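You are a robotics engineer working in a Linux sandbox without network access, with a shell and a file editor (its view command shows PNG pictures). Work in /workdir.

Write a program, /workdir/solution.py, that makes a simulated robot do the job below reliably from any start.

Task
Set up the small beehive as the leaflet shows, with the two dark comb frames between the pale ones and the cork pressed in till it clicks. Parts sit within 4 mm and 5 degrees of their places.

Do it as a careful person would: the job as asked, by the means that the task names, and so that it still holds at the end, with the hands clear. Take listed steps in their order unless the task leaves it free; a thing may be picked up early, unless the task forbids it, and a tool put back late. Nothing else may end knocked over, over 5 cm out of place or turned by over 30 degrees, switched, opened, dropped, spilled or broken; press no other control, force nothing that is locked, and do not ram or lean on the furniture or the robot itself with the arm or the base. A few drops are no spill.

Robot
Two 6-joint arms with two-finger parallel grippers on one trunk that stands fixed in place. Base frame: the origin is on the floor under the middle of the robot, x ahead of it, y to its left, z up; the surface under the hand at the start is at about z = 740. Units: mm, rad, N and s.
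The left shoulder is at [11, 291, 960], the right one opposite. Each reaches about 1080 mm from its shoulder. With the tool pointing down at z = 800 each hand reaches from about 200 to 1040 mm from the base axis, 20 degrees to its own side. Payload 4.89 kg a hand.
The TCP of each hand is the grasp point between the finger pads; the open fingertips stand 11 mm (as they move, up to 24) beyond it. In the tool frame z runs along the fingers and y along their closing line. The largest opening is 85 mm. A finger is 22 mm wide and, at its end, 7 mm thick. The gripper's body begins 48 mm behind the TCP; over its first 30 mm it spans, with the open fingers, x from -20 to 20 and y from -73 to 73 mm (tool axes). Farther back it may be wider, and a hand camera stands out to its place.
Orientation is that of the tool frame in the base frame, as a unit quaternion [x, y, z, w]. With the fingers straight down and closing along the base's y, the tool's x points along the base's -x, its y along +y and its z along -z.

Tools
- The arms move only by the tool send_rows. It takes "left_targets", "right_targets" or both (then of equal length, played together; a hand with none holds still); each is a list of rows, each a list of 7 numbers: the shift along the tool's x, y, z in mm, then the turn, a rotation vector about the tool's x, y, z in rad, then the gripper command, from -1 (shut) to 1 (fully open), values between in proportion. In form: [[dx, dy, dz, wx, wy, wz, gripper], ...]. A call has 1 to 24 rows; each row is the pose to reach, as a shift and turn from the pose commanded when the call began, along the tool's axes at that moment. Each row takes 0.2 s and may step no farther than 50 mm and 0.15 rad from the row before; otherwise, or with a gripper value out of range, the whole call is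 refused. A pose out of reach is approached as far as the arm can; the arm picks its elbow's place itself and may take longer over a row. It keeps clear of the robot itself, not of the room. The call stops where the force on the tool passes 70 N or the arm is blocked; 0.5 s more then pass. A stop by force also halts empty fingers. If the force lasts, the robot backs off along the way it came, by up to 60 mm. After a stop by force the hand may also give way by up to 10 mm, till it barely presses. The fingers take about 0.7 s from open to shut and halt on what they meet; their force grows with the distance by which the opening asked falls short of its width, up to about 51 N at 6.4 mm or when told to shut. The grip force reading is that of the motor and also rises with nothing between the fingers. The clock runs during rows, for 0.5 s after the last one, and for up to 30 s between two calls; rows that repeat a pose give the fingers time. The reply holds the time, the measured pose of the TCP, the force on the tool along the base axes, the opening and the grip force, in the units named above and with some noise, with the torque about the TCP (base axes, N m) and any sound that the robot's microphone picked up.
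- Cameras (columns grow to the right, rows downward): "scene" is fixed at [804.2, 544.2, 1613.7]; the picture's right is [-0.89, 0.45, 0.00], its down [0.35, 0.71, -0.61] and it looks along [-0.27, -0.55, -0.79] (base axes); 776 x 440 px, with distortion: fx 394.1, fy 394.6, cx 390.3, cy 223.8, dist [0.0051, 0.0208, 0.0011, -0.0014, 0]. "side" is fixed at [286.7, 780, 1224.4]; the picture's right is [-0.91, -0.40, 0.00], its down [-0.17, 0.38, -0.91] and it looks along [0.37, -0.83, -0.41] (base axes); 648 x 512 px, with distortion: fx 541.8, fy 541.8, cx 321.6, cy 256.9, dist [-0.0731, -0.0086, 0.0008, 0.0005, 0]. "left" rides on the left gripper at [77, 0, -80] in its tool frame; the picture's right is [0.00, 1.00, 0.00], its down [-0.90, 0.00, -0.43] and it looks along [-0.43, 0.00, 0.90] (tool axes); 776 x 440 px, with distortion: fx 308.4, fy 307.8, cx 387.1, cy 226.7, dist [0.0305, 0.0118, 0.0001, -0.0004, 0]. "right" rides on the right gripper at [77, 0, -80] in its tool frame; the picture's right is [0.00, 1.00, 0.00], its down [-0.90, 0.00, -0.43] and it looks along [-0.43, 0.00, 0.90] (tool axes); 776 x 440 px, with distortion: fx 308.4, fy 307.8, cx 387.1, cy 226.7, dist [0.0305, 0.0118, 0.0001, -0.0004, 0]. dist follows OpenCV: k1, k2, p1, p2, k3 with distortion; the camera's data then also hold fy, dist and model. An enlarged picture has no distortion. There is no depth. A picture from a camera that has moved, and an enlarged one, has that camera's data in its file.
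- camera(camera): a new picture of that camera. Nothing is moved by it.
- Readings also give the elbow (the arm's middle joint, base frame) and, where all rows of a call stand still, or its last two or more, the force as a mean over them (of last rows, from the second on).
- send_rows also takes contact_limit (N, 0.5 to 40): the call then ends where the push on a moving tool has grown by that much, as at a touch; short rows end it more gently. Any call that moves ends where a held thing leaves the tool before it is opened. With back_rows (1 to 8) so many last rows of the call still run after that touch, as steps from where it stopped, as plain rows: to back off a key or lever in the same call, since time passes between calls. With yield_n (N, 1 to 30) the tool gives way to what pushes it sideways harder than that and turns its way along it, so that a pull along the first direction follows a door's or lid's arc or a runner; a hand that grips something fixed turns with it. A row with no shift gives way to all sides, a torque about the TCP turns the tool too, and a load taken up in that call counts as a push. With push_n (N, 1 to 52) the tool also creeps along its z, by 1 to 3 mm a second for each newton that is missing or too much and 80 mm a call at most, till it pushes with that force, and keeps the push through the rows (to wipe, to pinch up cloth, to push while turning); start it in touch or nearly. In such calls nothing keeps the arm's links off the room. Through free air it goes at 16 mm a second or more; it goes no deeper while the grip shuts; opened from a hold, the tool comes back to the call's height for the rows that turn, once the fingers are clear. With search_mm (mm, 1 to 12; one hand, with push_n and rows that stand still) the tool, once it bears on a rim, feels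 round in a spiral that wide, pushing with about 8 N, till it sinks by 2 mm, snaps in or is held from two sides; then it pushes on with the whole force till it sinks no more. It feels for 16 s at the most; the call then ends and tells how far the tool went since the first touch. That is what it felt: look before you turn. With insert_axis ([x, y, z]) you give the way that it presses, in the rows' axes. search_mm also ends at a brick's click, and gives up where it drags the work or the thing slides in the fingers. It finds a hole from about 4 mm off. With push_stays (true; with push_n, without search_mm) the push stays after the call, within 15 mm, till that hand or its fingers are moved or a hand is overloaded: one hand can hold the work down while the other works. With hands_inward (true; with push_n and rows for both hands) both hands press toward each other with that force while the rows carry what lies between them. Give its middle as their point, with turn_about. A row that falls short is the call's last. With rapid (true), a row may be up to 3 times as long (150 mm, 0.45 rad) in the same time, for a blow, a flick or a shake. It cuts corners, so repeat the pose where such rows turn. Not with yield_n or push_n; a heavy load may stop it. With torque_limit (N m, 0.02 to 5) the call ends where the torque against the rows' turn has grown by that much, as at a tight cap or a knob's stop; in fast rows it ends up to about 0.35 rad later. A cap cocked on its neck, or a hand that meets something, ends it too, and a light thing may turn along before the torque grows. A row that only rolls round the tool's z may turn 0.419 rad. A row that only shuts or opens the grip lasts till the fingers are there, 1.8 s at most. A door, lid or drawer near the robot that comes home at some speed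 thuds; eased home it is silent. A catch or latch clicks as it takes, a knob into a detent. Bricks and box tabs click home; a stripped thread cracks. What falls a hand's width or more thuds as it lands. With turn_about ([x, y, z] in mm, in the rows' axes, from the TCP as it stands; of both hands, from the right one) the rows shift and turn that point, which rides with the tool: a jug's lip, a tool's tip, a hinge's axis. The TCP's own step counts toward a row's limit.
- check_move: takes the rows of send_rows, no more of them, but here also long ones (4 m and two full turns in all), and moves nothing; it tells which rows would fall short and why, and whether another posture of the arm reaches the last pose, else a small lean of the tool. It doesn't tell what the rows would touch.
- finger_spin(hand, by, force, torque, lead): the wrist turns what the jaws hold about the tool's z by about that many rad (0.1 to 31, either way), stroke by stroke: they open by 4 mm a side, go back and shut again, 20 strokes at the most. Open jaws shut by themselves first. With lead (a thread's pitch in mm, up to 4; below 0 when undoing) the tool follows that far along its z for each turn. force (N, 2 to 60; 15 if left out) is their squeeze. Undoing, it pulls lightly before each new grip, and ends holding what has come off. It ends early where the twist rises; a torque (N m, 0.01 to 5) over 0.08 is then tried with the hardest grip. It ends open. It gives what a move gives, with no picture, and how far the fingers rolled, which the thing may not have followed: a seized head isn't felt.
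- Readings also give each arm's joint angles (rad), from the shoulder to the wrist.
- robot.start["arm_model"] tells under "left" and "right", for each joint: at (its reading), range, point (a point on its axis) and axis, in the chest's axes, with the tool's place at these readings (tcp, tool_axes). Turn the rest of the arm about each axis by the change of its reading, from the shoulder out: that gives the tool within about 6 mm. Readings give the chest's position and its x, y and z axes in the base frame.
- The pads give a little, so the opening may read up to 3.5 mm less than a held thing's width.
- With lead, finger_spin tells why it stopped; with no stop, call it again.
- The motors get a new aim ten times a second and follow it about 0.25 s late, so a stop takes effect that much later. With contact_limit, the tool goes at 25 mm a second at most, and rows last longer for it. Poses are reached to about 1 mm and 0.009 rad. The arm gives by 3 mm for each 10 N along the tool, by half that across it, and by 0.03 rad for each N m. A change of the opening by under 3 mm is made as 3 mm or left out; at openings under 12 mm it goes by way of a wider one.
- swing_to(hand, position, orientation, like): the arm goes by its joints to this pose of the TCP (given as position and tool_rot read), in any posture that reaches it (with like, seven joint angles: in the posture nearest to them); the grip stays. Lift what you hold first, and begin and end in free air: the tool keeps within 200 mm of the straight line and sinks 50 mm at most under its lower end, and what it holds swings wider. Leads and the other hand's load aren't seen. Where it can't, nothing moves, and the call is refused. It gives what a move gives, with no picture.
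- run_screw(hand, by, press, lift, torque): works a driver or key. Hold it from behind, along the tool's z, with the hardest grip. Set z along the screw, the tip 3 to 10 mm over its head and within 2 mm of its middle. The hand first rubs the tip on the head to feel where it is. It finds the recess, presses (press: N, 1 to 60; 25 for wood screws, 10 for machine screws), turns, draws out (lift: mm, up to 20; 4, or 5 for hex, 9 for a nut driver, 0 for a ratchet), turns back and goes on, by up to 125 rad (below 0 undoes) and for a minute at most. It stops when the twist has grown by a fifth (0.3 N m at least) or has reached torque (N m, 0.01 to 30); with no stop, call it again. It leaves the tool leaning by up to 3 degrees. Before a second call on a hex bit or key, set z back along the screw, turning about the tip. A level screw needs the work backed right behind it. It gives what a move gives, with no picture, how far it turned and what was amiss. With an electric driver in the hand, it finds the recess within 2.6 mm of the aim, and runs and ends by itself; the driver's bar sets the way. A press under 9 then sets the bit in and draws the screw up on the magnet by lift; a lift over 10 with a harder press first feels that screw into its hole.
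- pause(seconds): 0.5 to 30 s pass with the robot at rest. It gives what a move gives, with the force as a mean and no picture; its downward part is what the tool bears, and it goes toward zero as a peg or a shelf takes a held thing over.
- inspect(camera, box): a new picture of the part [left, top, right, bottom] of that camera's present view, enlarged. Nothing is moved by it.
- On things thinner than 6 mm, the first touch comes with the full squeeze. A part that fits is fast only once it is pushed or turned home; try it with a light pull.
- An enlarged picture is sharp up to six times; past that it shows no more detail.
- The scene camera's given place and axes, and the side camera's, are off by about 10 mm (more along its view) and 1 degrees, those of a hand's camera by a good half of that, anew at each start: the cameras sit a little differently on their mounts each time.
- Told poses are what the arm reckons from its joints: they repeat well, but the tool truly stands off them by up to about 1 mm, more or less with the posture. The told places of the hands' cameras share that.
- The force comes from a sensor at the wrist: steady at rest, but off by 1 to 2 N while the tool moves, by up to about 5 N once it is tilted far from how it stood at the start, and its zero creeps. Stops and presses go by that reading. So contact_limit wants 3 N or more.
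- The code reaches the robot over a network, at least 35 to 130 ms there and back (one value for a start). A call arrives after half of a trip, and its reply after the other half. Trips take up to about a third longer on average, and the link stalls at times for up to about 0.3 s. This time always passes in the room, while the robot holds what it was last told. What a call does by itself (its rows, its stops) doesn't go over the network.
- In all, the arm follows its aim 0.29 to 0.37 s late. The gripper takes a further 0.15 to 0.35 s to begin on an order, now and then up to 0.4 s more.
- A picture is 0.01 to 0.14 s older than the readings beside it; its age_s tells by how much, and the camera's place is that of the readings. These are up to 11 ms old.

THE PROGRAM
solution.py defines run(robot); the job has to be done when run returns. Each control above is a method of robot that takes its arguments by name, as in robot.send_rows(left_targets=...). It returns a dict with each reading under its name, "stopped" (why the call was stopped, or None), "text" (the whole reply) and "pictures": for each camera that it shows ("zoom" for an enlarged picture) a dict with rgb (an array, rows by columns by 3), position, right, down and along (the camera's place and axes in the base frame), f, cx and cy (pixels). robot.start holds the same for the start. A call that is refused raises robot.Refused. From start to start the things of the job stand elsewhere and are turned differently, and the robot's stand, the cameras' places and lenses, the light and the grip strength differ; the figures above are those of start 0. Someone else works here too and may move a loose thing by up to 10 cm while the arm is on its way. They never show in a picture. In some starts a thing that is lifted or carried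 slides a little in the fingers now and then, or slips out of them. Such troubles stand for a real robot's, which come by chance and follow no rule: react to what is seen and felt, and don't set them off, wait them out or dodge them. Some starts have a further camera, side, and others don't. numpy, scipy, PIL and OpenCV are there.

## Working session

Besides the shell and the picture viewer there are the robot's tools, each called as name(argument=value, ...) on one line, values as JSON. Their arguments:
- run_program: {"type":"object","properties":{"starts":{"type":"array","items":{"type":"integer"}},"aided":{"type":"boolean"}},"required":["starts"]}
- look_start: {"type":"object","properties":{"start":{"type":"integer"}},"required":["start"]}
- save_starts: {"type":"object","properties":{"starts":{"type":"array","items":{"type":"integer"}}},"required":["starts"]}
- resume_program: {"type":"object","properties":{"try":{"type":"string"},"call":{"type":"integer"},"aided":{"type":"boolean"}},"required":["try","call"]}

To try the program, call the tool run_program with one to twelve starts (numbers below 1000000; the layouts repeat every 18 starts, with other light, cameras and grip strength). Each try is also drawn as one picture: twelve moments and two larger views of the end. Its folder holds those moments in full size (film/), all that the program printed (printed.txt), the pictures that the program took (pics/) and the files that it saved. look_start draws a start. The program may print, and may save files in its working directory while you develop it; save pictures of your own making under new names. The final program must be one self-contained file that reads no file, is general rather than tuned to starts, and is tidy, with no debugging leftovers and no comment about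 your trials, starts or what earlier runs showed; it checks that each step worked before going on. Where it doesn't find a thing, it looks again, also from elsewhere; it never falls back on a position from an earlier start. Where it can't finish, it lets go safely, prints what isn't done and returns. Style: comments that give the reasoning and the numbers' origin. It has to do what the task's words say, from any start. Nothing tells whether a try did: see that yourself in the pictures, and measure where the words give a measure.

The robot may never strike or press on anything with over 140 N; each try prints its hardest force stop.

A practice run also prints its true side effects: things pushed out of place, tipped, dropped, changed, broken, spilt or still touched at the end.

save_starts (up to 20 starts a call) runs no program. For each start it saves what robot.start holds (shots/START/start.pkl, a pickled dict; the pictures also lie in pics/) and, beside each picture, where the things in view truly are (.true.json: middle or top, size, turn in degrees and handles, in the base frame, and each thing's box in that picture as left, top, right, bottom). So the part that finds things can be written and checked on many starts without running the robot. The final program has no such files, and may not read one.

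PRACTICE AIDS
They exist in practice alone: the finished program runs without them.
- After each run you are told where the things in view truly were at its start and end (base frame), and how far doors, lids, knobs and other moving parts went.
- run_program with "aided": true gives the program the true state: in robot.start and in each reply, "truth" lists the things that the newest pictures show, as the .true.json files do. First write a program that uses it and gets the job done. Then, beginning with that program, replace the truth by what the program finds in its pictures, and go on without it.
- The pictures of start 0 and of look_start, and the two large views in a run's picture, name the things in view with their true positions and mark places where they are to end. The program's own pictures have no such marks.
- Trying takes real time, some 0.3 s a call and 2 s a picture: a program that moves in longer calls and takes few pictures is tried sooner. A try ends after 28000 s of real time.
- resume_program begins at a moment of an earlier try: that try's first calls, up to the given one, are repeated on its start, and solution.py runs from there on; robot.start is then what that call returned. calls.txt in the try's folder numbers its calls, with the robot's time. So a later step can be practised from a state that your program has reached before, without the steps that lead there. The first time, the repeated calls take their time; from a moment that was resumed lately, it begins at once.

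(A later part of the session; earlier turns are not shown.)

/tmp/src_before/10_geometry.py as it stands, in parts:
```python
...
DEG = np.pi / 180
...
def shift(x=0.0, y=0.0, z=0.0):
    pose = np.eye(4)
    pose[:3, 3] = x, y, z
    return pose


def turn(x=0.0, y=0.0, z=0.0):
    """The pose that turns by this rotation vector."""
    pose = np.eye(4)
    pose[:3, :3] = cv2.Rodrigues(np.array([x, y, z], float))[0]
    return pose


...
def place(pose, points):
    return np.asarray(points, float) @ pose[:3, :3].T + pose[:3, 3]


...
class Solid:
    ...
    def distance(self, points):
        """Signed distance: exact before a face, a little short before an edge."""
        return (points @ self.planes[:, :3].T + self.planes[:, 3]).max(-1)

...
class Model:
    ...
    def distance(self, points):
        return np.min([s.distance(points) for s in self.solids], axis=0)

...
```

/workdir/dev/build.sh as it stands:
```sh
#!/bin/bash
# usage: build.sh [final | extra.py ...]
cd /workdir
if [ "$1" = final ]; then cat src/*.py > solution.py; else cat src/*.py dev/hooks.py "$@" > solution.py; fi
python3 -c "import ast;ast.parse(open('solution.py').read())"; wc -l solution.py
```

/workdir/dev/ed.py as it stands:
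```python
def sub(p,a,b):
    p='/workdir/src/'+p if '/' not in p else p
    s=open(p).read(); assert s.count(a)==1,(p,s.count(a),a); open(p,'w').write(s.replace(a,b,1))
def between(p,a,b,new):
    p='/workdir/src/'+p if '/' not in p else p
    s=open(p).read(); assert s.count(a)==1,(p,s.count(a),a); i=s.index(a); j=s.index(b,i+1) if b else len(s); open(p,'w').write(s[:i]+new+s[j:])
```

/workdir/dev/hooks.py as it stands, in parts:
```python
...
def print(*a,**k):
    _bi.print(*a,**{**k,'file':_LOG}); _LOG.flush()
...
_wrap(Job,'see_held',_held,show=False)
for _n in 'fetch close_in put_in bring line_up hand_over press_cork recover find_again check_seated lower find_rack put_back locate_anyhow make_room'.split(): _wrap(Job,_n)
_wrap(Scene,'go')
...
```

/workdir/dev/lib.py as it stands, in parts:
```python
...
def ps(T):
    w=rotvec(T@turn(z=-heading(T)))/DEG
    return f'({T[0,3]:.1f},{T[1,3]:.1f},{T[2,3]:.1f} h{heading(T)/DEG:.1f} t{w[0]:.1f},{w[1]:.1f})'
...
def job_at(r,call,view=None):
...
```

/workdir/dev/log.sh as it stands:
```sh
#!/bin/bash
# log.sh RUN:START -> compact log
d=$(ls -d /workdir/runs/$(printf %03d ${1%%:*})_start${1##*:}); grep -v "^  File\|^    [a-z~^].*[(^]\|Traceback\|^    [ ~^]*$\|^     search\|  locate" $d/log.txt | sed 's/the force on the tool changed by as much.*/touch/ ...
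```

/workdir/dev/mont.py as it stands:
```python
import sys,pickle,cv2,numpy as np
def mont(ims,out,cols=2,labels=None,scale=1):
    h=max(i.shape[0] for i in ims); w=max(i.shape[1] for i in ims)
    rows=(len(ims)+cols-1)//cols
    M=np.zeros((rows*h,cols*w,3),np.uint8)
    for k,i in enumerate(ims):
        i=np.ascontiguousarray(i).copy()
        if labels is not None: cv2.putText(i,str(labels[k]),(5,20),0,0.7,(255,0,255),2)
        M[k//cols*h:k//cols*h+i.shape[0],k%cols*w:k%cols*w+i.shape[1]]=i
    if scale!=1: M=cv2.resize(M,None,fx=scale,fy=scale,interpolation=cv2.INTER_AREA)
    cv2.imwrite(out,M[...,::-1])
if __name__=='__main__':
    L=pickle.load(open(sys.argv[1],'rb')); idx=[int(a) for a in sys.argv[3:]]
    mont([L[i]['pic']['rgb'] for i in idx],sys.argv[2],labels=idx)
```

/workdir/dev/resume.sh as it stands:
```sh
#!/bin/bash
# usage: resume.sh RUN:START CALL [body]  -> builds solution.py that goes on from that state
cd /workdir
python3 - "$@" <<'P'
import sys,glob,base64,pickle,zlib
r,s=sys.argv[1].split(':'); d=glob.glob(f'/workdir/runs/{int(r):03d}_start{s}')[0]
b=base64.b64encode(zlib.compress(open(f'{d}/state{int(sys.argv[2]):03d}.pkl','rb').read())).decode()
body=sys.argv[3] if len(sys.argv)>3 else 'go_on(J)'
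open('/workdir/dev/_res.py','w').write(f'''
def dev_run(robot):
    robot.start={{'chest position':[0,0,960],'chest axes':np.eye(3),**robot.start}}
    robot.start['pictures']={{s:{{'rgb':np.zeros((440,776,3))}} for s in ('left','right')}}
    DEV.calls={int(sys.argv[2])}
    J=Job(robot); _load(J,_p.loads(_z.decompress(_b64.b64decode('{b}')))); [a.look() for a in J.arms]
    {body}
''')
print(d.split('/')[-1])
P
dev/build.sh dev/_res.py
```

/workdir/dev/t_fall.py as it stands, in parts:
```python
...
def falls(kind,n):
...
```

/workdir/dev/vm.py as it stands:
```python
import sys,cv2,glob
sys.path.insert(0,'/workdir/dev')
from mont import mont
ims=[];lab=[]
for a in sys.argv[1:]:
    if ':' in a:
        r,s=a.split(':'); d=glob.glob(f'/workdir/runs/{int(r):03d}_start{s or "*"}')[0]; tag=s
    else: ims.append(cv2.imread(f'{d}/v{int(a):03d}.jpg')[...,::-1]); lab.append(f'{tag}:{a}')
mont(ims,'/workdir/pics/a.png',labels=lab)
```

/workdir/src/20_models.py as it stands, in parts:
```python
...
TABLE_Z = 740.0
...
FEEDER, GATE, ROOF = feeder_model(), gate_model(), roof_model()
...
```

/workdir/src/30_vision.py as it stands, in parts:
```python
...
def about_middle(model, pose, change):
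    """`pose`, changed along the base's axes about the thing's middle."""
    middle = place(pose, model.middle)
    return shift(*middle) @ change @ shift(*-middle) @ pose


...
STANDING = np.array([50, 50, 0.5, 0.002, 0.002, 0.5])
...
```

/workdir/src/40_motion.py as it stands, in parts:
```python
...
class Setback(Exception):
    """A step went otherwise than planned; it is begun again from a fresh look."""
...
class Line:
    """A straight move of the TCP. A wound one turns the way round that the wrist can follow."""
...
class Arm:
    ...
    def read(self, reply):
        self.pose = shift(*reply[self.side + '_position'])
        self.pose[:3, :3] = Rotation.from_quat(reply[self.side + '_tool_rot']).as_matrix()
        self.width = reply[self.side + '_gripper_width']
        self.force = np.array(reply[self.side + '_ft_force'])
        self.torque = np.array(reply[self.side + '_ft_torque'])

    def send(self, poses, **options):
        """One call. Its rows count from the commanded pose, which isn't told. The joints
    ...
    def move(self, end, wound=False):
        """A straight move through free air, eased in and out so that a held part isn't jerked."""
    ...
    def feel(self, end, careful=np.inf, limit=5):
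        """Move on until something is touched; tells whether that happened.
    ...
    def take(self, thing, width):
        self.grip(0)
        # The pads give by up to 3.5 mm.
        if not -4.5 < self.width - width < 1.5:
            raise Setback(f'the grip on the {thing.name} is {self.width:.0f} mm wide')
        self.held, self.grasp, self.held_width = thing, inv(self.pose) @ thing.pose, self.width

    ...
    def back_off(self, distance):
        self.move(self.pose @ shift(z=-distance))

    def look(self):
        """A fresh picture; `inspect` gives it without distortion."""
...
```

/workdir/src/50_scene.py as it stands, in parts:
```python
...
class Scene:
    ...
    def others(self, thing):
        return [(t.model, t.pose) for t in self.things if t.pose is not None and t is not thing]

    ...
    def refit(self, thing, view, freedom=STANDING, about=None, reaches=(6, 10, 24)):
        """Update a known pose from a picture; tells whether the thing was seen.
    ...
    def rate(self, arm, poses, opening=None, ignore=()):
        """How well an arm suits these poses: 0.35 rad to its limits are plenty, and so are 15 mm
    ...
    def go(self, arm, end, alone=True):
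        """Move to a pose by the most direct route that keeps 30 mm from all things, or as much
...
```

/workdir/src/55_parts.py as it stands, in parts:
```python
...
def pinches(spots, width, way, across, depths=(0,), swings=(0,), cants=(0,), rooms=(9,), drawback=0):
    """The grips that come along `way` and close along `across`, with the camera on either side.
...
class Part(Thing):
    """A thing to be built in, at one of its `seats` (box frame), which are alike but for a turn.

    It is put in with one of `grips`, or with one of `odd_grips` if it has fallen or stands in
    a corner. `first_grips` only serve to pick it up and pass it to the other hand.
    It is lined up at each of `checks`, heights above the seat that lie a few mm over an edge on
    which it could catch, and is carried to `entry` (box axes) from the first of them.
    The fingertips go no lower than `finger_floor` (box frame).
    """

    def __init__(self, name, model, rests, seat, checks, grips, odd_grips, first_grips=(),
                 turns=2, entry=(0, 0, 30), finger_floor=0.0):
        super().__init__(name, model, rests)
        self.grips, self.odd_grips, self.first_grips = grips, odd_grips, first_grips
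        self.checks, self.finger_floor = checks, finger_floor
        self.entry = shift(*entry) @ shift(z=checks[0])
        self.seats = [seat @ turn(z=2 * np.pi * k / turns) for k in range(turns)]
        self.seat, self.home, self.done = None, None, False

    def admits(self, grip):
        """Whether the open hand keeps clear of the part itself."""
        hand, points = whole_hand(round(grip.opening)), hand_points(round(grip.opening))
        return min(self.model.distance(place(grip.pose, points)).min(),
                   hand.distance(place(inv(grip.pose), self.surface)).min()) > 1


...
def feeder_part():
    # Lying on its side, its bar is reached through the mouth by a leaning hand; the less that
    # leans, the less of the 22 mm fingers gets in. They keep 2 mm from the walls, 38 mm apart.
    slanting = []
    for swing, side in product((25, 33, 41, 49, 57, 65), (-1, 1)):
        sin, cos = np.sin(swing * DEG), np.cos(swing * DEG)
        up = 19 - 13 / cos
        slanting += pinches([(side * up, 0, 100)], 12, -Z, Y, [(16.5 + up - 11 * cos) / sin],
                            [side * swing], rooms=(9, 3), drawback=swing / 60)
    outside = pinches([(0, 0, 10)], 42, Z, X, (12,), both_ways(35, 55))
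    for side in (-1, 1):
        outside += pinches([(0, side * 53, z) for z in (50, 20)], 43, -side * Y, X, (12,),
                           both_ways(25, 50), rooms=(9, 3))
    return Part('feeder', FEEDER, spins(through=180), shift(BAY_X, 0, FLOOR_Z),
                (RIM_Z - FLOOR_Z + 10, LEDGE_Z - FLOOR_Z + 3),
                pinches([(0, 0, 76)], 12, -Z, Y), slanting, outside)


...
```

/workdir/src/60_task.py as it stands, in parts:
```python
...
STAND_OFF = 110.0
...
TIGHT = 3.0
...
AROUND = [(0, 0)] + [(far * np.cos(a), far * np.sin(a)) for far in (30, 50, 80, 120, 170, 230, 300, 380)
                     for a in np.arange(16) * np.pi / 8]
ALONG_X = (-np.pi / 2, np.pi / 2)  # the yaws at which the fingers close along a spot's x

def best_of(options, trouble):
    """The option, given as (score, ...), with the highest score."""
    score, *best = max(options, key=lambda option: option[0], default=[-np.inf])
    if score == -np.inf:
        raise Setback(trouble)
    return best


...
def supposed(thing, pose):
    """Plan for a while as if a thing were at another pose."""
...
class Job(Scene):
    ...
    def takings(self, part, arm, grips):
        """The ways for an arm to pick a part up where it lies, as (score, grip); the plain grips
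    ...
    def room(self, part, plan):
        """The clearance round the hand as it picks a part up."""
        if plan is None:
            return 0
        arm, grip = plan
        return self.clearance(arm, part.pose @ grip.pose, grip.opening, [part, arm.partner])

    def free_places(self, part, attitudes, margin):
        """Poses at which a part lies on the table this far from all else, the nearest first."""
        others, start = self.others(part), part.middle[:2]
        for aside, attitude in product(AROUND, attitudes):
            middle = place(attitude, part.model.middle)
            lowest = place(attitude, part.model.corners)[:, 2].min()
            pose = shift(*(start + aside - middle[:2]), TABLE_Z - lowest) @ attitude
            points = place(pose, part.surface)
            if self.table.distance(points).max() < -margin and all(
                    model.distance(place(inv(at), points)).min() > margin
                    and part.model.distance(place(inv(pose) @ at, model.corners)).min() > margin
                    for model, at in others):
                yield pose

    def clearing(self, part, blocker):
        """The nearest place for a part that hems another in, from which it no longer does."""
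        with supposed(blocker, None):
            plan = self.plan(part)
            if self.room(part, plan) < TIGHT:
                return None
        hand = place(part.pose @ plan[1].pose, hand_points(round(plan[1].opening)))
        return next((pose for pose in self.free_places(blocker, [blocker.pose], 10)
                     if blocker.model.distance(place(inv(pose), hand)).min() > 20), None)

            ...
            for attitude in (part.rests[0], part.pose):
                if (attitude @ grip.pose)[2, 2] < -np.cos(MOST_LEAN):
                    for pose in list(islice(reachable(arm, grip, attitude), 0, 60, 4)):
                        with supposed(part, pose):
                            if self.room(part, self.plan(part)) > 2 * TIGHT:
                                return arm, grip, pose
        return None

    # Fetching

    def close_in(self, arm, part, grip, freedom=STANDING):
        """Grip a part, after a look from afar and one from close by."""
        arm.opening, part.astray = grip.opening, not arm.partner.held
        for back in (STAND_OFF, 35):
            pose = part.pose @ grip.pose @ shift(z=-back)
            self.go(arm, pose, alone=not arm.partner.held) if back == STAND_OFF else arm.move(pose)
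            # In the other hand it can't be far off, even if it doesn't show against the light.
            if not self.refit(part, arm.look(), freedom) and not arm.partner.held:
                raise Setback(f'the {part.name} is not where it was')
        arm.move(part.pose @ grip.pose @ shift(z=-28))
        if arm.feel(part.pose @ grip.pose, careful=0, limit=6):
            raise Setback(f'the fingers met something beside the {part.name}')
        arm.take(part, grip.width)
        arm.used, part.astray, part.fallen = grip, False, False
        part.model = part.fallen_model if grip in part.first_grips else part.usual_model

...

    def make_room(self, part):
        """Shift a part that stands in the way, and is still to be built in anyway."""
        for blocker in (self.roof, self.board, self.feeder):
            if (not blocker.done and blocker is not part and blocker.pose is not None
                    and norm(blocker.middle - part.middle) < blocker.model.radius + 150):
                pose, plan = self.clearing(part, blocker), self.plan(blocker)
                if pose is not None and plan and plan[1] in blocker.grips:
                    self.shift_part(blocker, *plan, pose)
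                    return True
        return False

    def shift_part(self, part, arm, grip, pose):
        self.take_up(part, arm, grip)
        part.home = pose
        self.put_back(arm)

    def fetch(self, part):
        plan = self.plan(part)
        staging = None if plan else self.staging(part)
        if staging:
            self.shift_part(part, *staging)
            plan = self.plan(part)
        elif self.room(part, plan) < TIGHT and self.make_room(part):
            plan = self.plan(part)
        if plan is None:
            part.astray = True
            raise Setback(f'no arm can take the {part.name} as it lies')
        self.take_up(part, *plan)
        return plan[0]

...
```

View /workdir/pics/a.png

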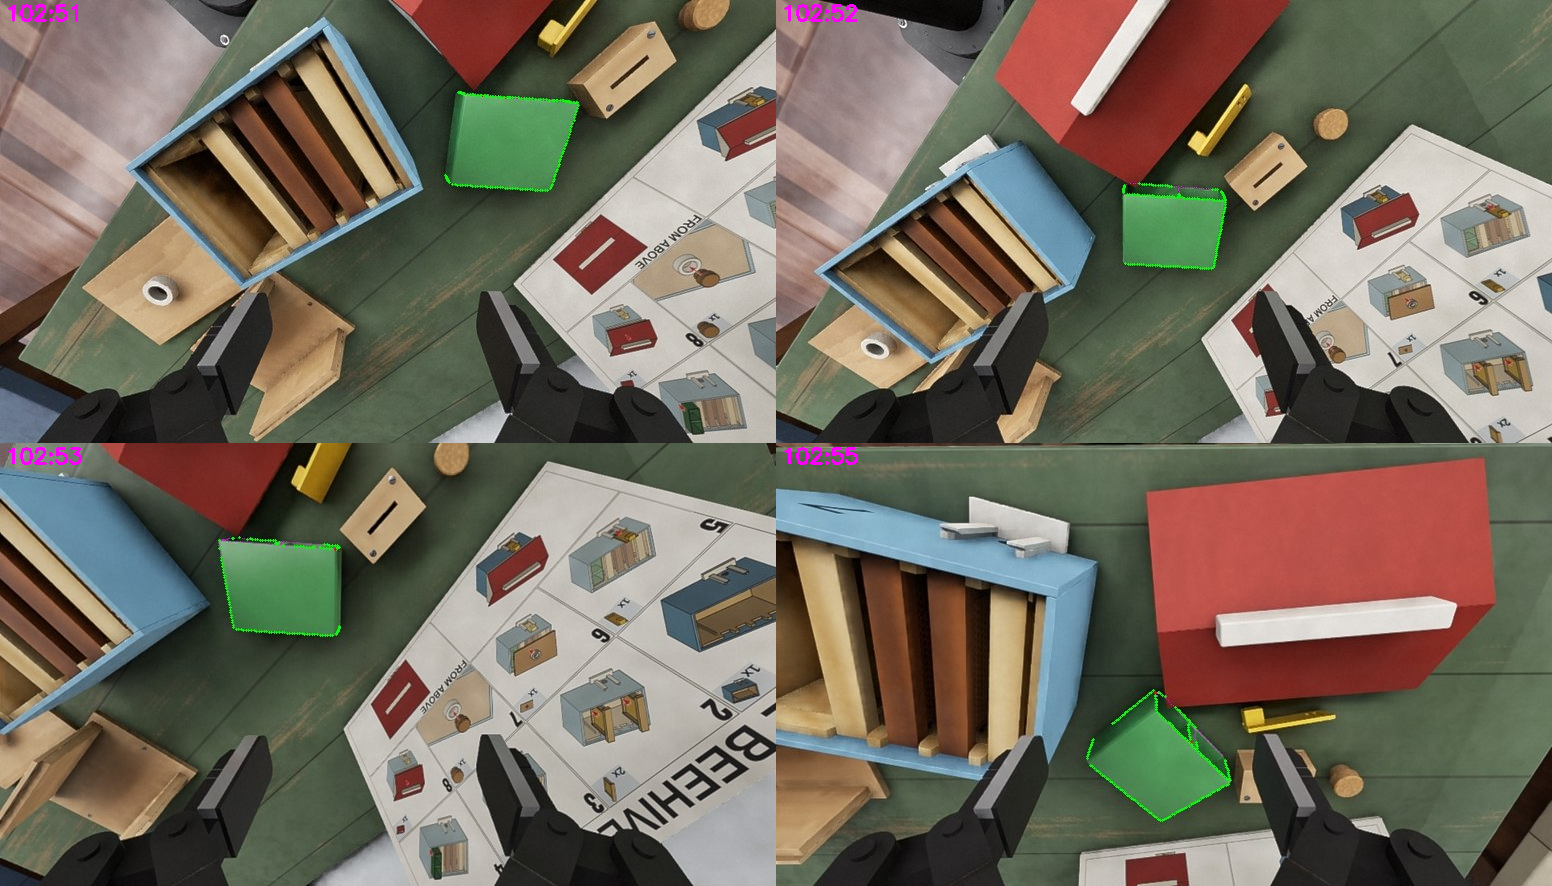

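```bash
cd /workdir && cat dev/_x.py; cat > /tmp/e.py <<'E'
exec(open('/workdir/dev/ed.py').read())
T='src/60_task.py'; P='src/55_parts.py'
sub(P,'''a corner. `first_grips` only serve to pick it up and pass it to the other hand.
''','''a corner. `first_grips` only serve to pick it up and pass it to the other hand. With
    `presses`, the fingertips stand on it, to draw it over the table.
''')
sub(P,'''                 turns=2, entry=(0, 0, 30), finger_floor=0.0):''','''                 presses=(), turns=2, entry=(0, 0, 30), finger_floor=0.0):''')
sub(P,'''        self.checks, self.finger_floor = checks, finger_floor
''','''        self.presses, self.checks, self.finger_floor = presses, checks, finger_floor
''')
sub(P,'''    return Part('feeder', FEEDER,''','''    presses = [grip for side, width in product((-1, 1), (85, 60)) for grip in pinches(
        [(side * 22, 0, 50)], width, -side * X, Y, (-2,), rooms=(0,), drawback=(85 - width) / 50)]
    return Part('feeder', FEEDER,''')
sub(P,"12, -Z, Y), slanting, outside)","12, -Z, Y), slanting, outside, presses)")
between(T,"    def free_places(self, part, attitudes, margin):","    def clearing(",'''    def leeway(self, part, pose):
        """How far a part at this pose keeps from the table's edge and from all other things."""
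        points, middle = place(pose, part.surface), place(pose, part.model.middle)
        least = -self.table.distance(points).max()
        for model, at in self.others(part):
            if norm(place(at, model.corners) - middle, axis=1).min() < 2 * model.radius + part.model.radius + 40:
                least = min(least, model.distance(place(inv(at), points)).min(),
                            part.model.distance(place(inv(pose) @ at, model.corners)).min())
        return least

    def free_places(self, part, attitudes, margin):
        """Poses at which a part lies on the table this far from all else, the nearest first."""
        start = part.middle[:2]
        for aside, attitude in product(AROUND, attitudes):
            middle = place(attitude, part.model.middle)
            lowest = place(attitude, part.model.corners)[:, 2].min()
            pose = shift(*(start + aside - middle[:2]), TABLE_Z - lowest) @ attitude
            if self.leeway(part, pose) > margin:
                yield pose

''')
sub(T,'''    # Fetching
''','''    def within_reach(self, part):
        """Whether some grip gets at a part, with room to spare."""
        return any(self.room(part, (arm, grip)) > 2 * TIGHT for arm in self.arms
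                   for _, grip in self.takings(part, arm, [*part.odd_grips, *part.first_grips]))

    def pressings(self, part, start, end):
        """The ways to draw a part from one pose to another, as (score, arm, press)."""
        for arm in self.arms:
            with supposed(part, start):
                presses = list(self.takings(part, arm, part.presses))
            for score, press in presses:
                score += self.rate(arm, [end @ press.pose], press.opening, [part])
                if score > -np.inf:
                    yield score, arm, press

    def hauling(self, part):
        """The fewest steps that draw a part within reach of a grip, as its poses after each."""
        def pose_at(node):
            x, y, yaw = node * HAUL_STEP
            return about_middle(part.model, part.pose, shift(x, y) @ turn(z=yaw))

        paths, reached = [[np.zeros(3)]], {(0, 0, 0)}
        for path in islice(paths, 400):
            start = pose_at(path[-1])
            # It may lie against something to begin with.
            margin = min(2 * TIGHT, self.leeway(part, start)) - 0.5
            for step in np.array(list(product((0, -1, 1), repeat=3)))[3:]:
                node = path[-1] + step
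                key, end = (*node[:2], node[2] % 12), pose_at(node)
                if (key not in reached and all(self.leeway(part, pose_at(path[-1] + step * share)) > margin
                                               for share in (1, 0.5, 0.25))
                        and any(self.pressings(part, start, end))):
                    reached.add(key)
                    paths.append(path + [node])
                    with supposed(part, end):
                        arrived = self.within_reach(part)
                    if arrived:
                        return [pose_at(node) for node in paths[-1][1:]]
        return []

    # Fetching
''')
sub(T,'''ALONG_X =''','''# Under the fingertips a part turns only while it slides: by 30 degrees in 40 mm at the most.
HAUL_STEP = np.array([40, 40, 30 * DEG])
ALONG_X =''')
between(T,"    def close_in(self","        arm.take(part, grip.width)",'''    def approach(self, arm, part, grip, freedom=STANDING):
        """Bring the hand to a part, with a look from afar and one from close by."""
        arm.opening, part.astray = grip.opening, not arm.partner.held
        for back in (STAND_OFF, 35):
            pose = part.pose @ grip.pose @ shift(z=-back)
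            self.go(arm, pose, alone=not arm.partner.held) if back == STAND_OFF else arm.move(pose)
            # In the other hand it can't be far off, even if it doesn't show against the light.
            if not self.refit(part, arm.look(), freedom) and not arm.partner.held:
                raise Setback(f'the {part.name} is not where it was')
        arm.move(part.pose @ grip.pose @ shift(z=-28))

    def close_in(self, arm, part, grip, freedom=STANDING):
        self.approach(arm, part, grip, freedom)
        if arm.feel(part.pose @ grip.pose, careful=0, limit=6):
            raise Setback(f'the fingers met something beside the {part.name}')
''')
sub(T,'''    def make_room(self, part):''','''    def haul(self, part):
        """Draw a part that lies flat, where no grip gets at it, to a better place."""
        if not any(self.pressings(part, part.pose, part.pose)) or self.within_reach(part):
            return
        for goal in self.hauling(part):
            arm, press = best_of(self.pressings(part, part.pose, goal), f'the {part.name} is stuck')
            self.approach(arm, part, press)
            if not arm.feel(part.pose @ press.pose @ shift(z=8), careful=12, limit=4):
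                raise Setback(f'the fingers do not meet the {part.name}')
            under = inv(arm.pose) @ part.pose
            line = Line(arm, arm.pose, goal @ inv(under))
            # With 5 N the pads take it along, and would slip before it could harm anything.
            arm.send([line.at(share) for share in np.linspace(-0.2, 1.1, 20).clip(0, 1)], push_n=5)
            arm.send([arm.aim] * 4, push_n=1)
            part.pose, part.fallen = goal, False
            arm.back_off(STAND_OFF)
            if not self.refit(part, arm.look()):
                raise Setback(f'the {part.name} did not follow the fingers')
            part.astray = False

    def make_room(self, part):''')
sub(T,'''                    self.shift_part(blocker, *plan, pose)
                    return True
        return False
''','''                    return self.shift_part(blocker, *plan, pose)

    def restage(self, part):
        """Set a part down anew, if the grips that get at it are no good for putting it in."""
        staging = None if self.plan(part) else self.staging(part)
        if staging:
            self.shift_part(part, *staging)
''')
between(T,"    def fetch(self, part):","        if plan is None:",'''    def fetch(self, part):
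        plan = self.plan(part)
        for remedy in (self.haul, self.make_room, self.restage):
            if self.room(part, plan) < TIGHT:
                remedy(part)
                plan = self.plan(part)
''')
E
python3 /tmp/e.py
cat > dev/t_haul.py <<'E'
__name__='x'; exec(open('/workdir/dev/t_fall.py').read())
def one(s,J,p):
    t0=time.time(); az=round(np.arctan2(p.pose[1,2],p.pose[0,2])/DEG); m=p.middle[:2].round(); path=None
    if J.room(p,J.plan(p))<TIGHT and any(J.pressings(p,p.pose,p.pose)) and not J.within_reach(p):
        path=J.hauling(p)
        if path: p.pose=path[-1]
    t1=time.time(); pl=J.plan(p); st=None if pl else J.staging(p)
    g=pl[1] if pl else st[1] if st else None
    print(s%18,m,az,'haul',None if path is None else len(path),f'{t1-t0:.0f}s','plan' if pl else 'staged' if st else 'NONE',g and round(np.arccos(-(p.pose@g.pose)[2,2])/DEG),g and round(J.room(p,(pl or st)[:2]),1),f'{time.time()-t1:.0f}s',flush=True)
J=job_at('25:102',159); one(102,J,J.feeder)
for s,J,p in falls('feeder',int(sys.argv[1])): one(s,J,p)
E
OMP_NUM_THREADS=1 timeout 560 python3 dev/t_haul.py 2
```

```text
def dev_run(robot):
    J=Job(robot); L,R=J.arms
    L.opening=30; L.move(upright(560,100,1000,0)); 
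    R.move(shift(560,-130,1080)@turn(x=75*DEG)@turn(z=np.pi/2)@DOWN)
    for yaw in (0,np.pi/2):
        L.move(upright(560,100,1000,yaw)); R.look()
        r=robot.inspect(camera='side',box=[150,50,450,350]); cv2.imwrite(f'side{int(yaw)}.png',r['pictures']['zoom']['rgb'][...,::-1])
12 [671. 126.] 131 haul 1 0s staged 32 6.7 3s
13 [701.  21.] 162 haul 1 1s staged 33 26.6 2s
13 [726.   7.] 179 haul 1 1s staged 33 16.4 2s
12 [757.  33.] -113 haul None 0s plan 33 13.7 0s
12 [684.   1.] 89 haul None 0s plan 33 15.8 0s
11 [626.  88.] -12 haul 0 0s staged 25 1.1 3s
11 [ 692. -176.] -9 haul None 0s staged 25 40 2s
10 [ 886. -126.] 179 haul None 0s plan 33 17.9 0s
10 [790. -16.] 135 haul None 0s plan 33 20.2 0s
5 [733.  80.] -106 haul None 0s plan 33 11.4 0s
5 [657.   9.] -154 haul 2 1s staged 25 27.2 4s
15 [635. 154.] -155 haul 1 0s staged 25 7.5 4s
15 [766. -23.] 21 haul 2 1s staged 25 13.4 5s
1 [774.  11.] 18 haul 1 0s staged 25 10.6 5s
1 [708.  76.] 151 haul 1 1s plan 33 5.0 0s
17 [675. -51.] -170 haul 2 3s staged 25 21.8 3s
17 [663. -38.] -149 haul 2 3s staged 25 13.4 4s
16 [786. 111.] 100 haul None 0s plan 49 4.9 0s
16 [812. 155.] -76 haul None 0s plan 33 13.5 0s
9 [607.  46.] -151 haul 1 1s staged 25 19.7 4s
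9 [641.  62.] 11 haul 1 0s plan 33 3.1 0s
3 [702.  77.] -46 haul None 0s plan 41 25.3 0s
3 [680.  33.] 124 haul 1 1s plan 41 18.5 0s
8 [860.  86.] -115 haul 1 1s plan 41 23.0 0s
8 [855. 196.] 164 haul None 0s plan 33 10.4 0s
4 [817. -11.] -34 haul 1 0s staged 25 13.1 5s
4 [816. -59.] -5 haul 2 3s staged 25 7.5 5s
0 [735.  58.] -10 haul 1 0s staged 25 34.6 6s
0 [ 802. -103.] -102 haul None 0s staged 33 18.2 4s
7 [429. -74.] 106 haul None 0s plan 65 39.5 0s
7 [457.  17.] -65 haul None 0s staged 41 27.9 1s
2 [819. 156.] 20 haul 1 1s staged 25 24.2 4s
2 [760. 187.] -141 haul 1 1s plan 33 9.5 0s
14 [740.  32.] 18 haul 1 1s staged 25 40 5s
14 [821.  41.] 120 haul None 0s plan 33 14.9 0s
```

```bash
cd /workdir && sed -i "s/locate_anyhow make_room'/locate_anyhow make_room haul restage approach shift_part'/" dev/hooks.py && dev/resume.sh 25:102 159
```

```text
025_start102
2328 solution.py
```

resume_program(try="025_start102", call=159, aided=true)

```text
start 102: the program ran to its end; ended at 888 s after 172 calls; force stops 0; side effects: none; picture: runs/026_start102/film.png
truly, at the start (base frame, mm): hive box middle [494.0, -53.0, 802.0], turned -105.0 degrees; foundation frame middle [660.0, -265.0, 798.0], turned -90.0 degrees; comb frame middle [660.0, -315.0, 798.0], turned -90.0 degrees; comb frame middle [660.0, -415.0, 798.0], turned -90.0 degrees; foundation frame middle [660.0, -365.0, 798.0], turned -90.0 degrees; syrup feeder middle [705.0, 68.0, 790.0], turned -56.0 degrees; entrance gate middle [651.0, 203.0, 744.0], turned 3.0 degrees; crown board middle [482.0, -367.0, 752.0], turned -100.0 degrees; hive roof middle [492.0, 251.0, 786.0], turned 95.0 degrees; cork middle [711.0, 350.0, 753.0], turned 9.0 degrees; leaflet middle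 [918.0, 233.0, 873.0], turned -80.0 degrees
truly, at the end (base frame, mm): hive box middle [495.0, -51.0, 802.0], turned -104.0 degrees; foundation frame middle [526.0, 23.0, 806.0], turned -104.0 degrees; comb frame middle [518.0, -13.0, 806.0], turned -104.0 degrees; comb frame middle [508.0, -48.0, 806.0], turned -105.0 degrees; foundation frame middle [500.0, -83.0, 806.0], turned -104.0 degrees; syrup feeder middle [488.0, -126.0, 802.0], turned 76.0 degrees; entrance gate middle [568.0, 263.0, 769.0], turned 86.0 degrees; crown board middle [482.0, -367.0, 752.0], turned -100.0 degrees; hive roof middle [491.0, 251.0, 786.0], turned 95.0 degrees; cork middle [711.0, 350.0, 753.0], turned 9.0 degrees
END calls 331 pics 62 sim 888.0 real 1696 cpu 393 missing ['gate', 'crown board', 'cork', 'roof']
```

```bash
cd /workdir && dev/log.sh 26:102 170 | grep -v "\] go \|^     v[0-9]* BOX" | head -150
```

```text
[161 t0] fetch feeder
   plan feeder None
[161 t0] haul feeder
[161 t0] approach left feeder 
     v2 FEEDER q0.91 n183 c0.81 moved 0.5mm 0.2deg (702.7,88.0,761.1 h-68.5 t-76.5,-46.2)
     v3 FEEDER q0.97 n169 c0.74 moved 0.4mm 0.2deg (703.1,87.7,761.1 h-71.0 t-77.7,-44.7)
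     #167 left {'cl': 4} rows 20 asked [-0.03 -0.03 36.03] at [670.9, 125.0, 801.7] F [0.0, 0.0, 0.9] T [-0.03, 0.05, 0.01] w 60.3 STOP stopped in row 19 (left hand): tou
     #168 left {'push_n': 5} rows 20 asked [-30.31 -25.92  -0.6 ] at [671.2, 85.9, 801.0] F [-0.9, 1.9, 5.6] T [0.0, 0.03, -0.01] w 60.8   
     #169 left {'push_n': 1} rows 4 asked [0. 0. 0.] at [671.0, 85.4, 801.4] F [0.2, 0.6, 0.2] T [-0.11, 0.01, 0.01] w 60.3   
     v4 FEEDER q0.98 n221 c0.98 moved 2.3mm 0.6deg (704.0,50.1,761.2 h-67.7 t-75.9,-47.2)
   plan feeder None
[171 t337] make_room feeder
   plan feeder ('left', 'odd', '(9.2,0.0,108.7 h180.0 t163.8,-0.0)', 12, 30, np.float64(0.82), 'lean', 40, 'room', np.float64(5.5))
   plan roof ('left', 'plain', '(0.0,0.0,94.4 h0.0 t180.0,0.0)', 18, 36, np.float64(0.0), 'lean', 0, 'room', 40)
   plan feeder None
[171 t337] restage feeder
   plan feeder None
   plan feeder ('right', 'plain', '(0.0,0.0,100.5 h180.0 t180.0,-0.0)', 12, 30, np.float64(0.0), 'lean', 0, 'room', np.float64(33.6))
[171 t337] shift_part feeder left  (671.0,87.8,740.0 h90.0 t0.0,0.0)
[171 t337] close_in left feeder 
[171 t337] approach left feeder  
     v5 FEEDER q0.98 n223 c0.98 moved 0.4mm 0.1deg (704.2,50.3,760.9 h-64.5 t-74.5,-49.2)
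     v6 FEEDER q0.98 n212 c0.98 moved 0.3mm 0.2deg (704.4,50.2,761.0 h-57.4 t-71.3,-53.5)
     #178 left {'cl': 6} rows 8 asked [ 0.14  0.04 28.15] at [632.6, 132.8, 772.5] F [0.1, -0.5, -1.0] T [0.0, 0.01, -0.01] w 18.1   
     v7 FEEDER q0.88 n125 c0.88 moved 0.2mm 0.5deg (704.1,49.8,915.3 h-35.5 t-60.3,-65.7)
     v7 FEEDER q0.89 n126 c0.89 moved 0.2mm 0.6deg (704.1,49.8,915.2 h-35.1 t-60.0,-65.9)
     v7 FEEDER q0.89 n126 c0.89 moved 0.2mm 0.5deg (704.1,49.8,915.2 h-35.2 t-60.1,-65.9)
     v7 FEEDER q0.89 n126 c0.89 moved 0.2mm 0.5deg (704.1,49.8,915.2 h-35.2 t-60.1,-65.9)
     grasp [86.65 -0.12 68.1 ] axis tilt [-48.09  -0.27] width 12.0
[181 t363] put_back left
     #186 left {'cl': 5} rows 22 asked [45.28  0.08 29.28] at [672.2, 98.1, 849.9] F [0.9, -1.6, -0.3] T [0.0, 0.06, -0.11] w 12.0 STOP stopped in row 22 (left hand): tou
   plan feeder ('right', 'plain', '(0.0,0.0,100.5 h180.0 t180.0,-0.0)', 12, 30, np.float64(0.0), 'lean', 0, 'room', np.float64(34.0))
[190 t390] close_in right feeder 
[190 t390] approach right feeder  
     v8 FEEDER q0.98 n224 c0.98 moved 0.8mm 0.2deg (672.5,87.2,739.9 h89.9 t0.0,-0.3)
     v9 FEEDER q0.97 n207 c0.90 moved 0.2mm 0.1deg (672.6,87.1,739.7 h89.9 t0.1,-0.3)
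     #197 right {'cl': 6} rows 7 asked [-0.14  0.08 27.86] at [672.4, 86.4, 840.0] F [0.2, 0.3, 1.0] T [-0.05, 0.0, 0.01] w 30.0   
     v10 FEEDER q0.88 n151 c0.66 moved 0.6mm 0.3deg (672.4,87.1,789.3 h90.0 t0.1,-0.0)
     v10 FEEDER q0.87 n150 c0.66 moved 0.6mm 0.3deg (672.3,87.1,789.4 h90.0 t0.1,0.0)
     v10 FEEDER q0.88 n151 c0.66 moved 0.6mm 0.3deg (672.4,87.1,789.3 h90.0 t0.1,-0.0)
     v10 FEEDER q0.87 n149 c0.65 moved 0.6mm 0.3deg (672.4,87.1,789.3 h90.0 t0.1,-0.0)
     grasp [ -0.35   0.25 100.66] axis tilt [-0.03  0.02] width 12.0
[200 t409] put_in right
[200 t409] bring right
     v11 FEEDER q0.69 n117 c0.51 moved 0.7mm 0.3deg (488.2,-126.5,903.6 h75.7 t-0.4,0.0)
     v11 FEEDER q0.69 n118 c0.52 moved 0.7mm 0.3deg (488.2,-126.5,903.6 h75.7 t-0.4,0.0)
     v11 FEEDER q0.68 n116 c0.51 moved 0.9mm 0.4deg (488.3,-126.6,903.4 h75.8 t-0.4,0.1)
     v11 FEEDER q0.66 n113 c0.49 moved 0.9mm 0.4deg (488.3,-126.6,903.4 h75.8 t-0.5,0.1)
     grasp [  0.06  -0.24 100.92] axis tilt [-0.36  0.07] width 12.0  vs seat [ -0.45  -0.04 151.77] [ 0.    0.44 -0.07]
[203 t414] lower right 122.0 107.0
[203 t414] line_up right 122.0 [0 0]
     v12 FEEDER q0.71 n121 c0.53 moved 0.6mm 0.2deg (488.4,-125.7,873.6 h75.9 t0.0,-0.1)
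     v12 FEEDER q0.70 n120 c0.52 moved 0.6mm 0.2deg (488.4,-125.7,873.5 h75.9 t0.0,-0.1)
     v12 FEEDER q0.71 n122 c0.53 moved 0.6mm 0.2deg (488.4,-125.7,873.5 h75.9 t0.0,-0.1)
     v12 FEEDER q0.71 n122 c0.53 moved 0.6mm 0.2deg (488.4,-125.7,873.5 h75.9 t0.0,-0.1)
     grasp [ -0.28   0.2  101.03] axis tilt [-0.36 -0.09] width 12.0  vs seat [  0.3    0.62 121.97] [-0.04 -0.04  0.23]
     #206 right {'cl': 5} rows 10 asked [ 0.77  0.1  14.69] at [488.2, -127.3, 959.7] F [-0.1, 0.0, 0.0] T [0.0, -0.02, 0.02] w 12.0   
   lowered feeder 106.8
[206 t419] lower right 107.0 0
[206 t419] line_up right 107.0 [0 0]
     v13 FEEDER q0.92 n157 c0.69 moved 0.0mm 0.1deg (488.6,-126.3,858.5 h75.4 t0.1,-0.1)
     v13 FEEDER q0.91 n156 c0.68 moved 0.1mm 0.1deg (488.6,-126.3,858.5 h75.4 t0.1,-0.1)
     v13 FEEDER q0.91 n155 c0.68 moved 0.1mm 0.1deg (488.6,-126.3,858.4 h75.4 t0.1,-0.1)
     v13 FEEDER q0.91 n155 c0.68 moved 0.0mm 0.1deg (488.6,-126.4,858.5 h75.5 t0.1,-0.1)
     grasp [ -0.25   0.24 101.02] axis tilt [-0.32 -0.12] width 12.0  vs seat [ -0.17  -0.14 106.65] [-0.02  0.06 -0.26]
     #209 right {'cl': 5} rows 24 asked [ 0.43  0.13 92.  ] at [488.7, -127.0, 867.5] F [0.3, 0.0, 0.0] T [0.0, 0.03, 0.01] w 12.0   
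     #210 right {'cl': 5} rows 11 asked [ 0.1   0.16 18.82] at [488.4, -127.5, 852.2] F [0.4, 0.3, 2.3] T [0.05, 0.23, -0.02] w 12.0 STOP stopped in row 11 (right hand): 
   lowered feeder -0.6
[212 t433] check_seated right feeder
     v15 FEEDER q0.88 n222 c0.52 moved 2.4mm 0.8deg (488.0,-124.4,750.8 h75.9 t0.8,0.2)
   SEATED feeder 0.88 222 1.9
[215 t435] fetch gate
   plan gate ('left', 'first', '(0.0,11.1,49.6 h-90.0 t0.0,-143.3)', 40, 58, np.float64(0.05), 'lean', 0, 'room', np.float64(3.1))
[215 t435] close_in left gate 
[215 t435] approach left gate  
     v16 GATE q0.06 n9 c0.06 moved 1.7mm 0.2deg (649.5,247.3,743.6 h2.4 t74.4,3.1)
     v16 GATE q0.01 n1 c0.01 moved 11.0mm 0.0deg (653.1,238.7,743.7 h2.6 t74.4,3.4)
     v16 GATE q0.05 n7 c0.05 moved 5.9mm 10.2deg (649.2,242.9,743.7 h12.8 t72.7,16.5)
     v16 GATE q0.00 n0 c0.00 moved 230.4mm 21.3deg (487.9,413.6,743.8 h24.0 t68.1,30.3)
Setback: the gate is not where it was.
[218 t451] recover gate
[221 t456] find_again gate
[227 t465] locate_anyhow gate  
   ANYHOW [17, 18, 19] q0.98 c0.98 a1.6 [612. 262. 758.] tilt 92 ('entrance gate', array([-1.4,  0.4,  2.9]), 90)
   ANYHOW [20, 21, 22] q0.94 c0.94 a0.4 [612. 262. 756.] tilt 91 ('entrance gate', array([-0.8,  0.1,  0.5]), 90)
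[233 t486] fetch gate
   plan gate ('left', 'first', '(-28.4,-2.0,35.0 h0.0 t0.0,90.0)', 4, 12, np.float64(0.12), 'lean', 27, 'room', np.float64(6.8))
[233 t486] close_in left gate 
[233 t486] approach left gate  
     v23 GATE q0.95 n156 c0.95 moved 0.6mm 0.1deg (612.8,307.7,761.1 h12.9 t68.5,65.5)
     v24 GATE q1.00 n134 c0.81 moved 0.2mm 0.1deg (613.0,307.7,761.0 h13.0 t68.4,65.5)
     #239 left {'cl': 6} rows 8 asked [ 0.01  0.07 28.24] at [605.9, 270.1, 784.7] F [0.6, -0.5, -1.6] T [0.07, 0.0, 0.0] w 12.0   
     v25 GATE q0.99 n71 c0.43 moved 0.6mm 0.7deg (613.4,307.4,810.2 h11.8 t69.3,64.2)
     grasp [34.49  1.78 28.41] axis tilt [-57.29  -0.12] width 4.1
[242 t515] hand_over left
     #243 left {} rows 5 asked [  1.01  29.86 -58.25] at [606.0, 270.5, 899.5] F [0.6, -0.1, -2.5] T [0.03, -0.06, -0.06] w 0.0 STOP stopped in row 5 (left hand): the hel
Setback: the gate slipped out of the fingers.
[243 t517] recover gate
[246 t522] find_again gate
[252 t532] locate_anyhow gate  
   ANYHOW [26, 27, 28] q1.00 c1.00 a0.4 [569. 264. 769.] tilt 115 ('entrance gate', array([ 0.9,  0.7, -0.1]), 114)
   ANYHOW [29, 30, 31] q0.90 c0.86 a0.4 [568. 263. 769.] tilt 114 ('entrance gate', array([ 0.4,  0.5, -0.4]), 114)
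[258 t551] fetch gate
   plan gate None
[258 t551] haul gate
   plan gate None
[258 t551] make_room gate
   plan gate ('left', 'first', '(0.0,10.5,32.6 h-90.0 t66.5,0.0)', 40, 58, np.float64(0.0), 'lean', 3, 'room', 40)
   plan roof ('left', 'plain', '(0.0,0.0,94.4 h0.0 t180.0,0.0)', 18, 36, np.float64(0.0), 'lean', 0, 'room', np.float64(18.9))
   plan gate None
[258 t551] restage gate
   plan gate None
   plan gate None
Setback: no arm can take the gate as it lies.
[258 t551] recover gate
[260 t585] find_again gate
[266 t592] locate_anyhow gate  
   ANYHOW [32, 33, 34] q1.00 c1.00 a0.7 [569. 263. 769.] tilt 116 ('entrance gate', array([0.9, 0.2, 0.4]), 114)
   ANYHOW [35, 36, 37] q0.89 c0.85 a0.5 [568. 263. 769.] tilt 114 ('entrance gate', array([ 0.4,  0.4, -0.4]), 114)
[272 t610] fetch gate
   plan gate None
[272 t610] haul gate
   plan gate None
[272 t610] make_room gate
   plan gate ('left', 'first', '(0.0,10.5,32.6 h-90.0 t66.5,0.0)', 40, 58, np.float64(0.0), 'lean', 4, 'room', 40)
   plan roof ('left', 'plain', '(0.0,0.0,94.4 h0.0 t180.0,0.0)', 18, 36, np.float64(0.0), 'lean', 0, 'room', np.float64(18.9))
   plan gate None
[272 t610] restage gate
   plan gate None
   plan gate None
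Setback: no arm can take the gate as it lies.
[272 t610] recover gate
[274 t643] find_again gate
[280 t651] locate_anyhow gate  
   ANYHOW [38, 39, 40] q1.00 c1.00 a0.2 [569. 263. 769.] tilt 116 ('entrance gate', array([ 1.5,  0.5, -0. ]), 114)
   ANYHOW [41, 42, 43] q0.92 c0.88 a0.7 [568. 264. 769.] tilt 114 ('entrance gate', array([ 0. ,  0.5, -0. ]), 114)
[286 t670] fetch gate
   plan gate None
[286 t670] haul gate
   plan gate None
[286 t670] make_room gate
   plan gate ('left', 'first', '(0.0,10.5,32.6 h-90.0 t66.5,0.0)', 40, 58, np.float64(0.0), 'lean', 3, 'room', 40)
   plan roof ('left', 'plain', '(0.0,0.0,94.4 h0.0 t180.0,0.0)', 18, 36, np.float64(0.0), 'lean', 0, 'room', np.float64(18.5))
   plan gate None
[286 t670] restage gate
   plan gate None
   plan gate None
Setback: no arm can take the gate as it lies.
[286 t670] recover gate
[288 t704] find_again gate
```

```bash
cd /workdir && python3 dev/vm.py 26:102 29 30 && cat > /tmp/t.py <<'E'
exec(open('/workdir/dev/lib.py').read())
J=job_at('26:102',258); p=J.gate; b=J.roof
print(J.table.corners[::2,:2].round().tolist())
for t in J.things: print(t.name,t.pose is not None and ps(t.pose))
print([(np.round(a),round(J.leeway(b,shift(*a)@b.pose))) for a in AROUND[65:100:2]])
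print(len(list(J.free_places(b,[b.pose],10))))
E
python3 /tmp/t.py
```

```text
[[1074.0, 539.0], [1061.0, 590.0], [1056.0, 590.0], [933.0, 591.0], [693.0, 592.0], [482.0, 594.0], [405.0, 594.0], [394.0, 594.0], [387.0, 589.0], [386.0, 584.0], [382.0, 538.0], [372.0, 266.0], [371.0, 144.0], [375.0, -564.0], [380.0, -629.0], [513.0, -690.0], [994.0, -691.0], [1023.0, -686.0], [1051.0, -681.0], [1056.0, -670.0], [1061.0, -594.0]]
hive box (506.9,-54.7,740.1 h-104.2 t0.1,-0.1)
leaflet (825.6,214.5,741.4 h-79.7 t0.1,-0.0)
stand (700.0,260.0,740.6 h-0.2 t-0.0,0.0)
rack (658.1,-340.4,740.0 h90.4 t0.0,0.0)
first pale frame (526.3,21.8,760.2 h75.8 t0.1,-0.1)
second pale frame (499.8,-82.8,760.0 h75.8 t0.1,-0.1)
first dark frame (517.5,-13.1,760.1 h75.8 t0.1,-0.1)
second dark frame (508.6,-48.0,760.1 h75.8 t0.1,-0.1)
feeder (488.7,-126.5,751.9 h75.8 t0.1,-0.1)
gate (532.9,267.7,796.5 h85.9 t5.9,113.7)
crown board (481.6,-366.7,740.0 h79.6 t0.1,0.0)
cork (710.7,350.2,740.6 h32.3 t-0.0,-0.0)
roof (491.6,251.1,740.4 h94.7 t-0.0,-0.1)
[(array([170.,   0.]), -24), (array([120., 120.]), -21), (array([  0., 170.]), 3), (array([-120.,  120.]), -115), (array([-170.,    0.]), -161), (array([-120., -120.]), -107), (array([  -0., -170.]), -20), (array([ 120., -120.]), -14), (array([230.,   0.]), -28), (array([163., 163.]), -24), (array([  0., 230.]), -21), (array([-163.,  163.]), -159), (array([-230.,    0.]), -221), (array([-163., -163.]), -149), (array([  -0., -230.]), -20), (array([ 163., -163.]), -12), (array([300.,   0.]), -15), (array([212., 212.]), -23)]
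0
```

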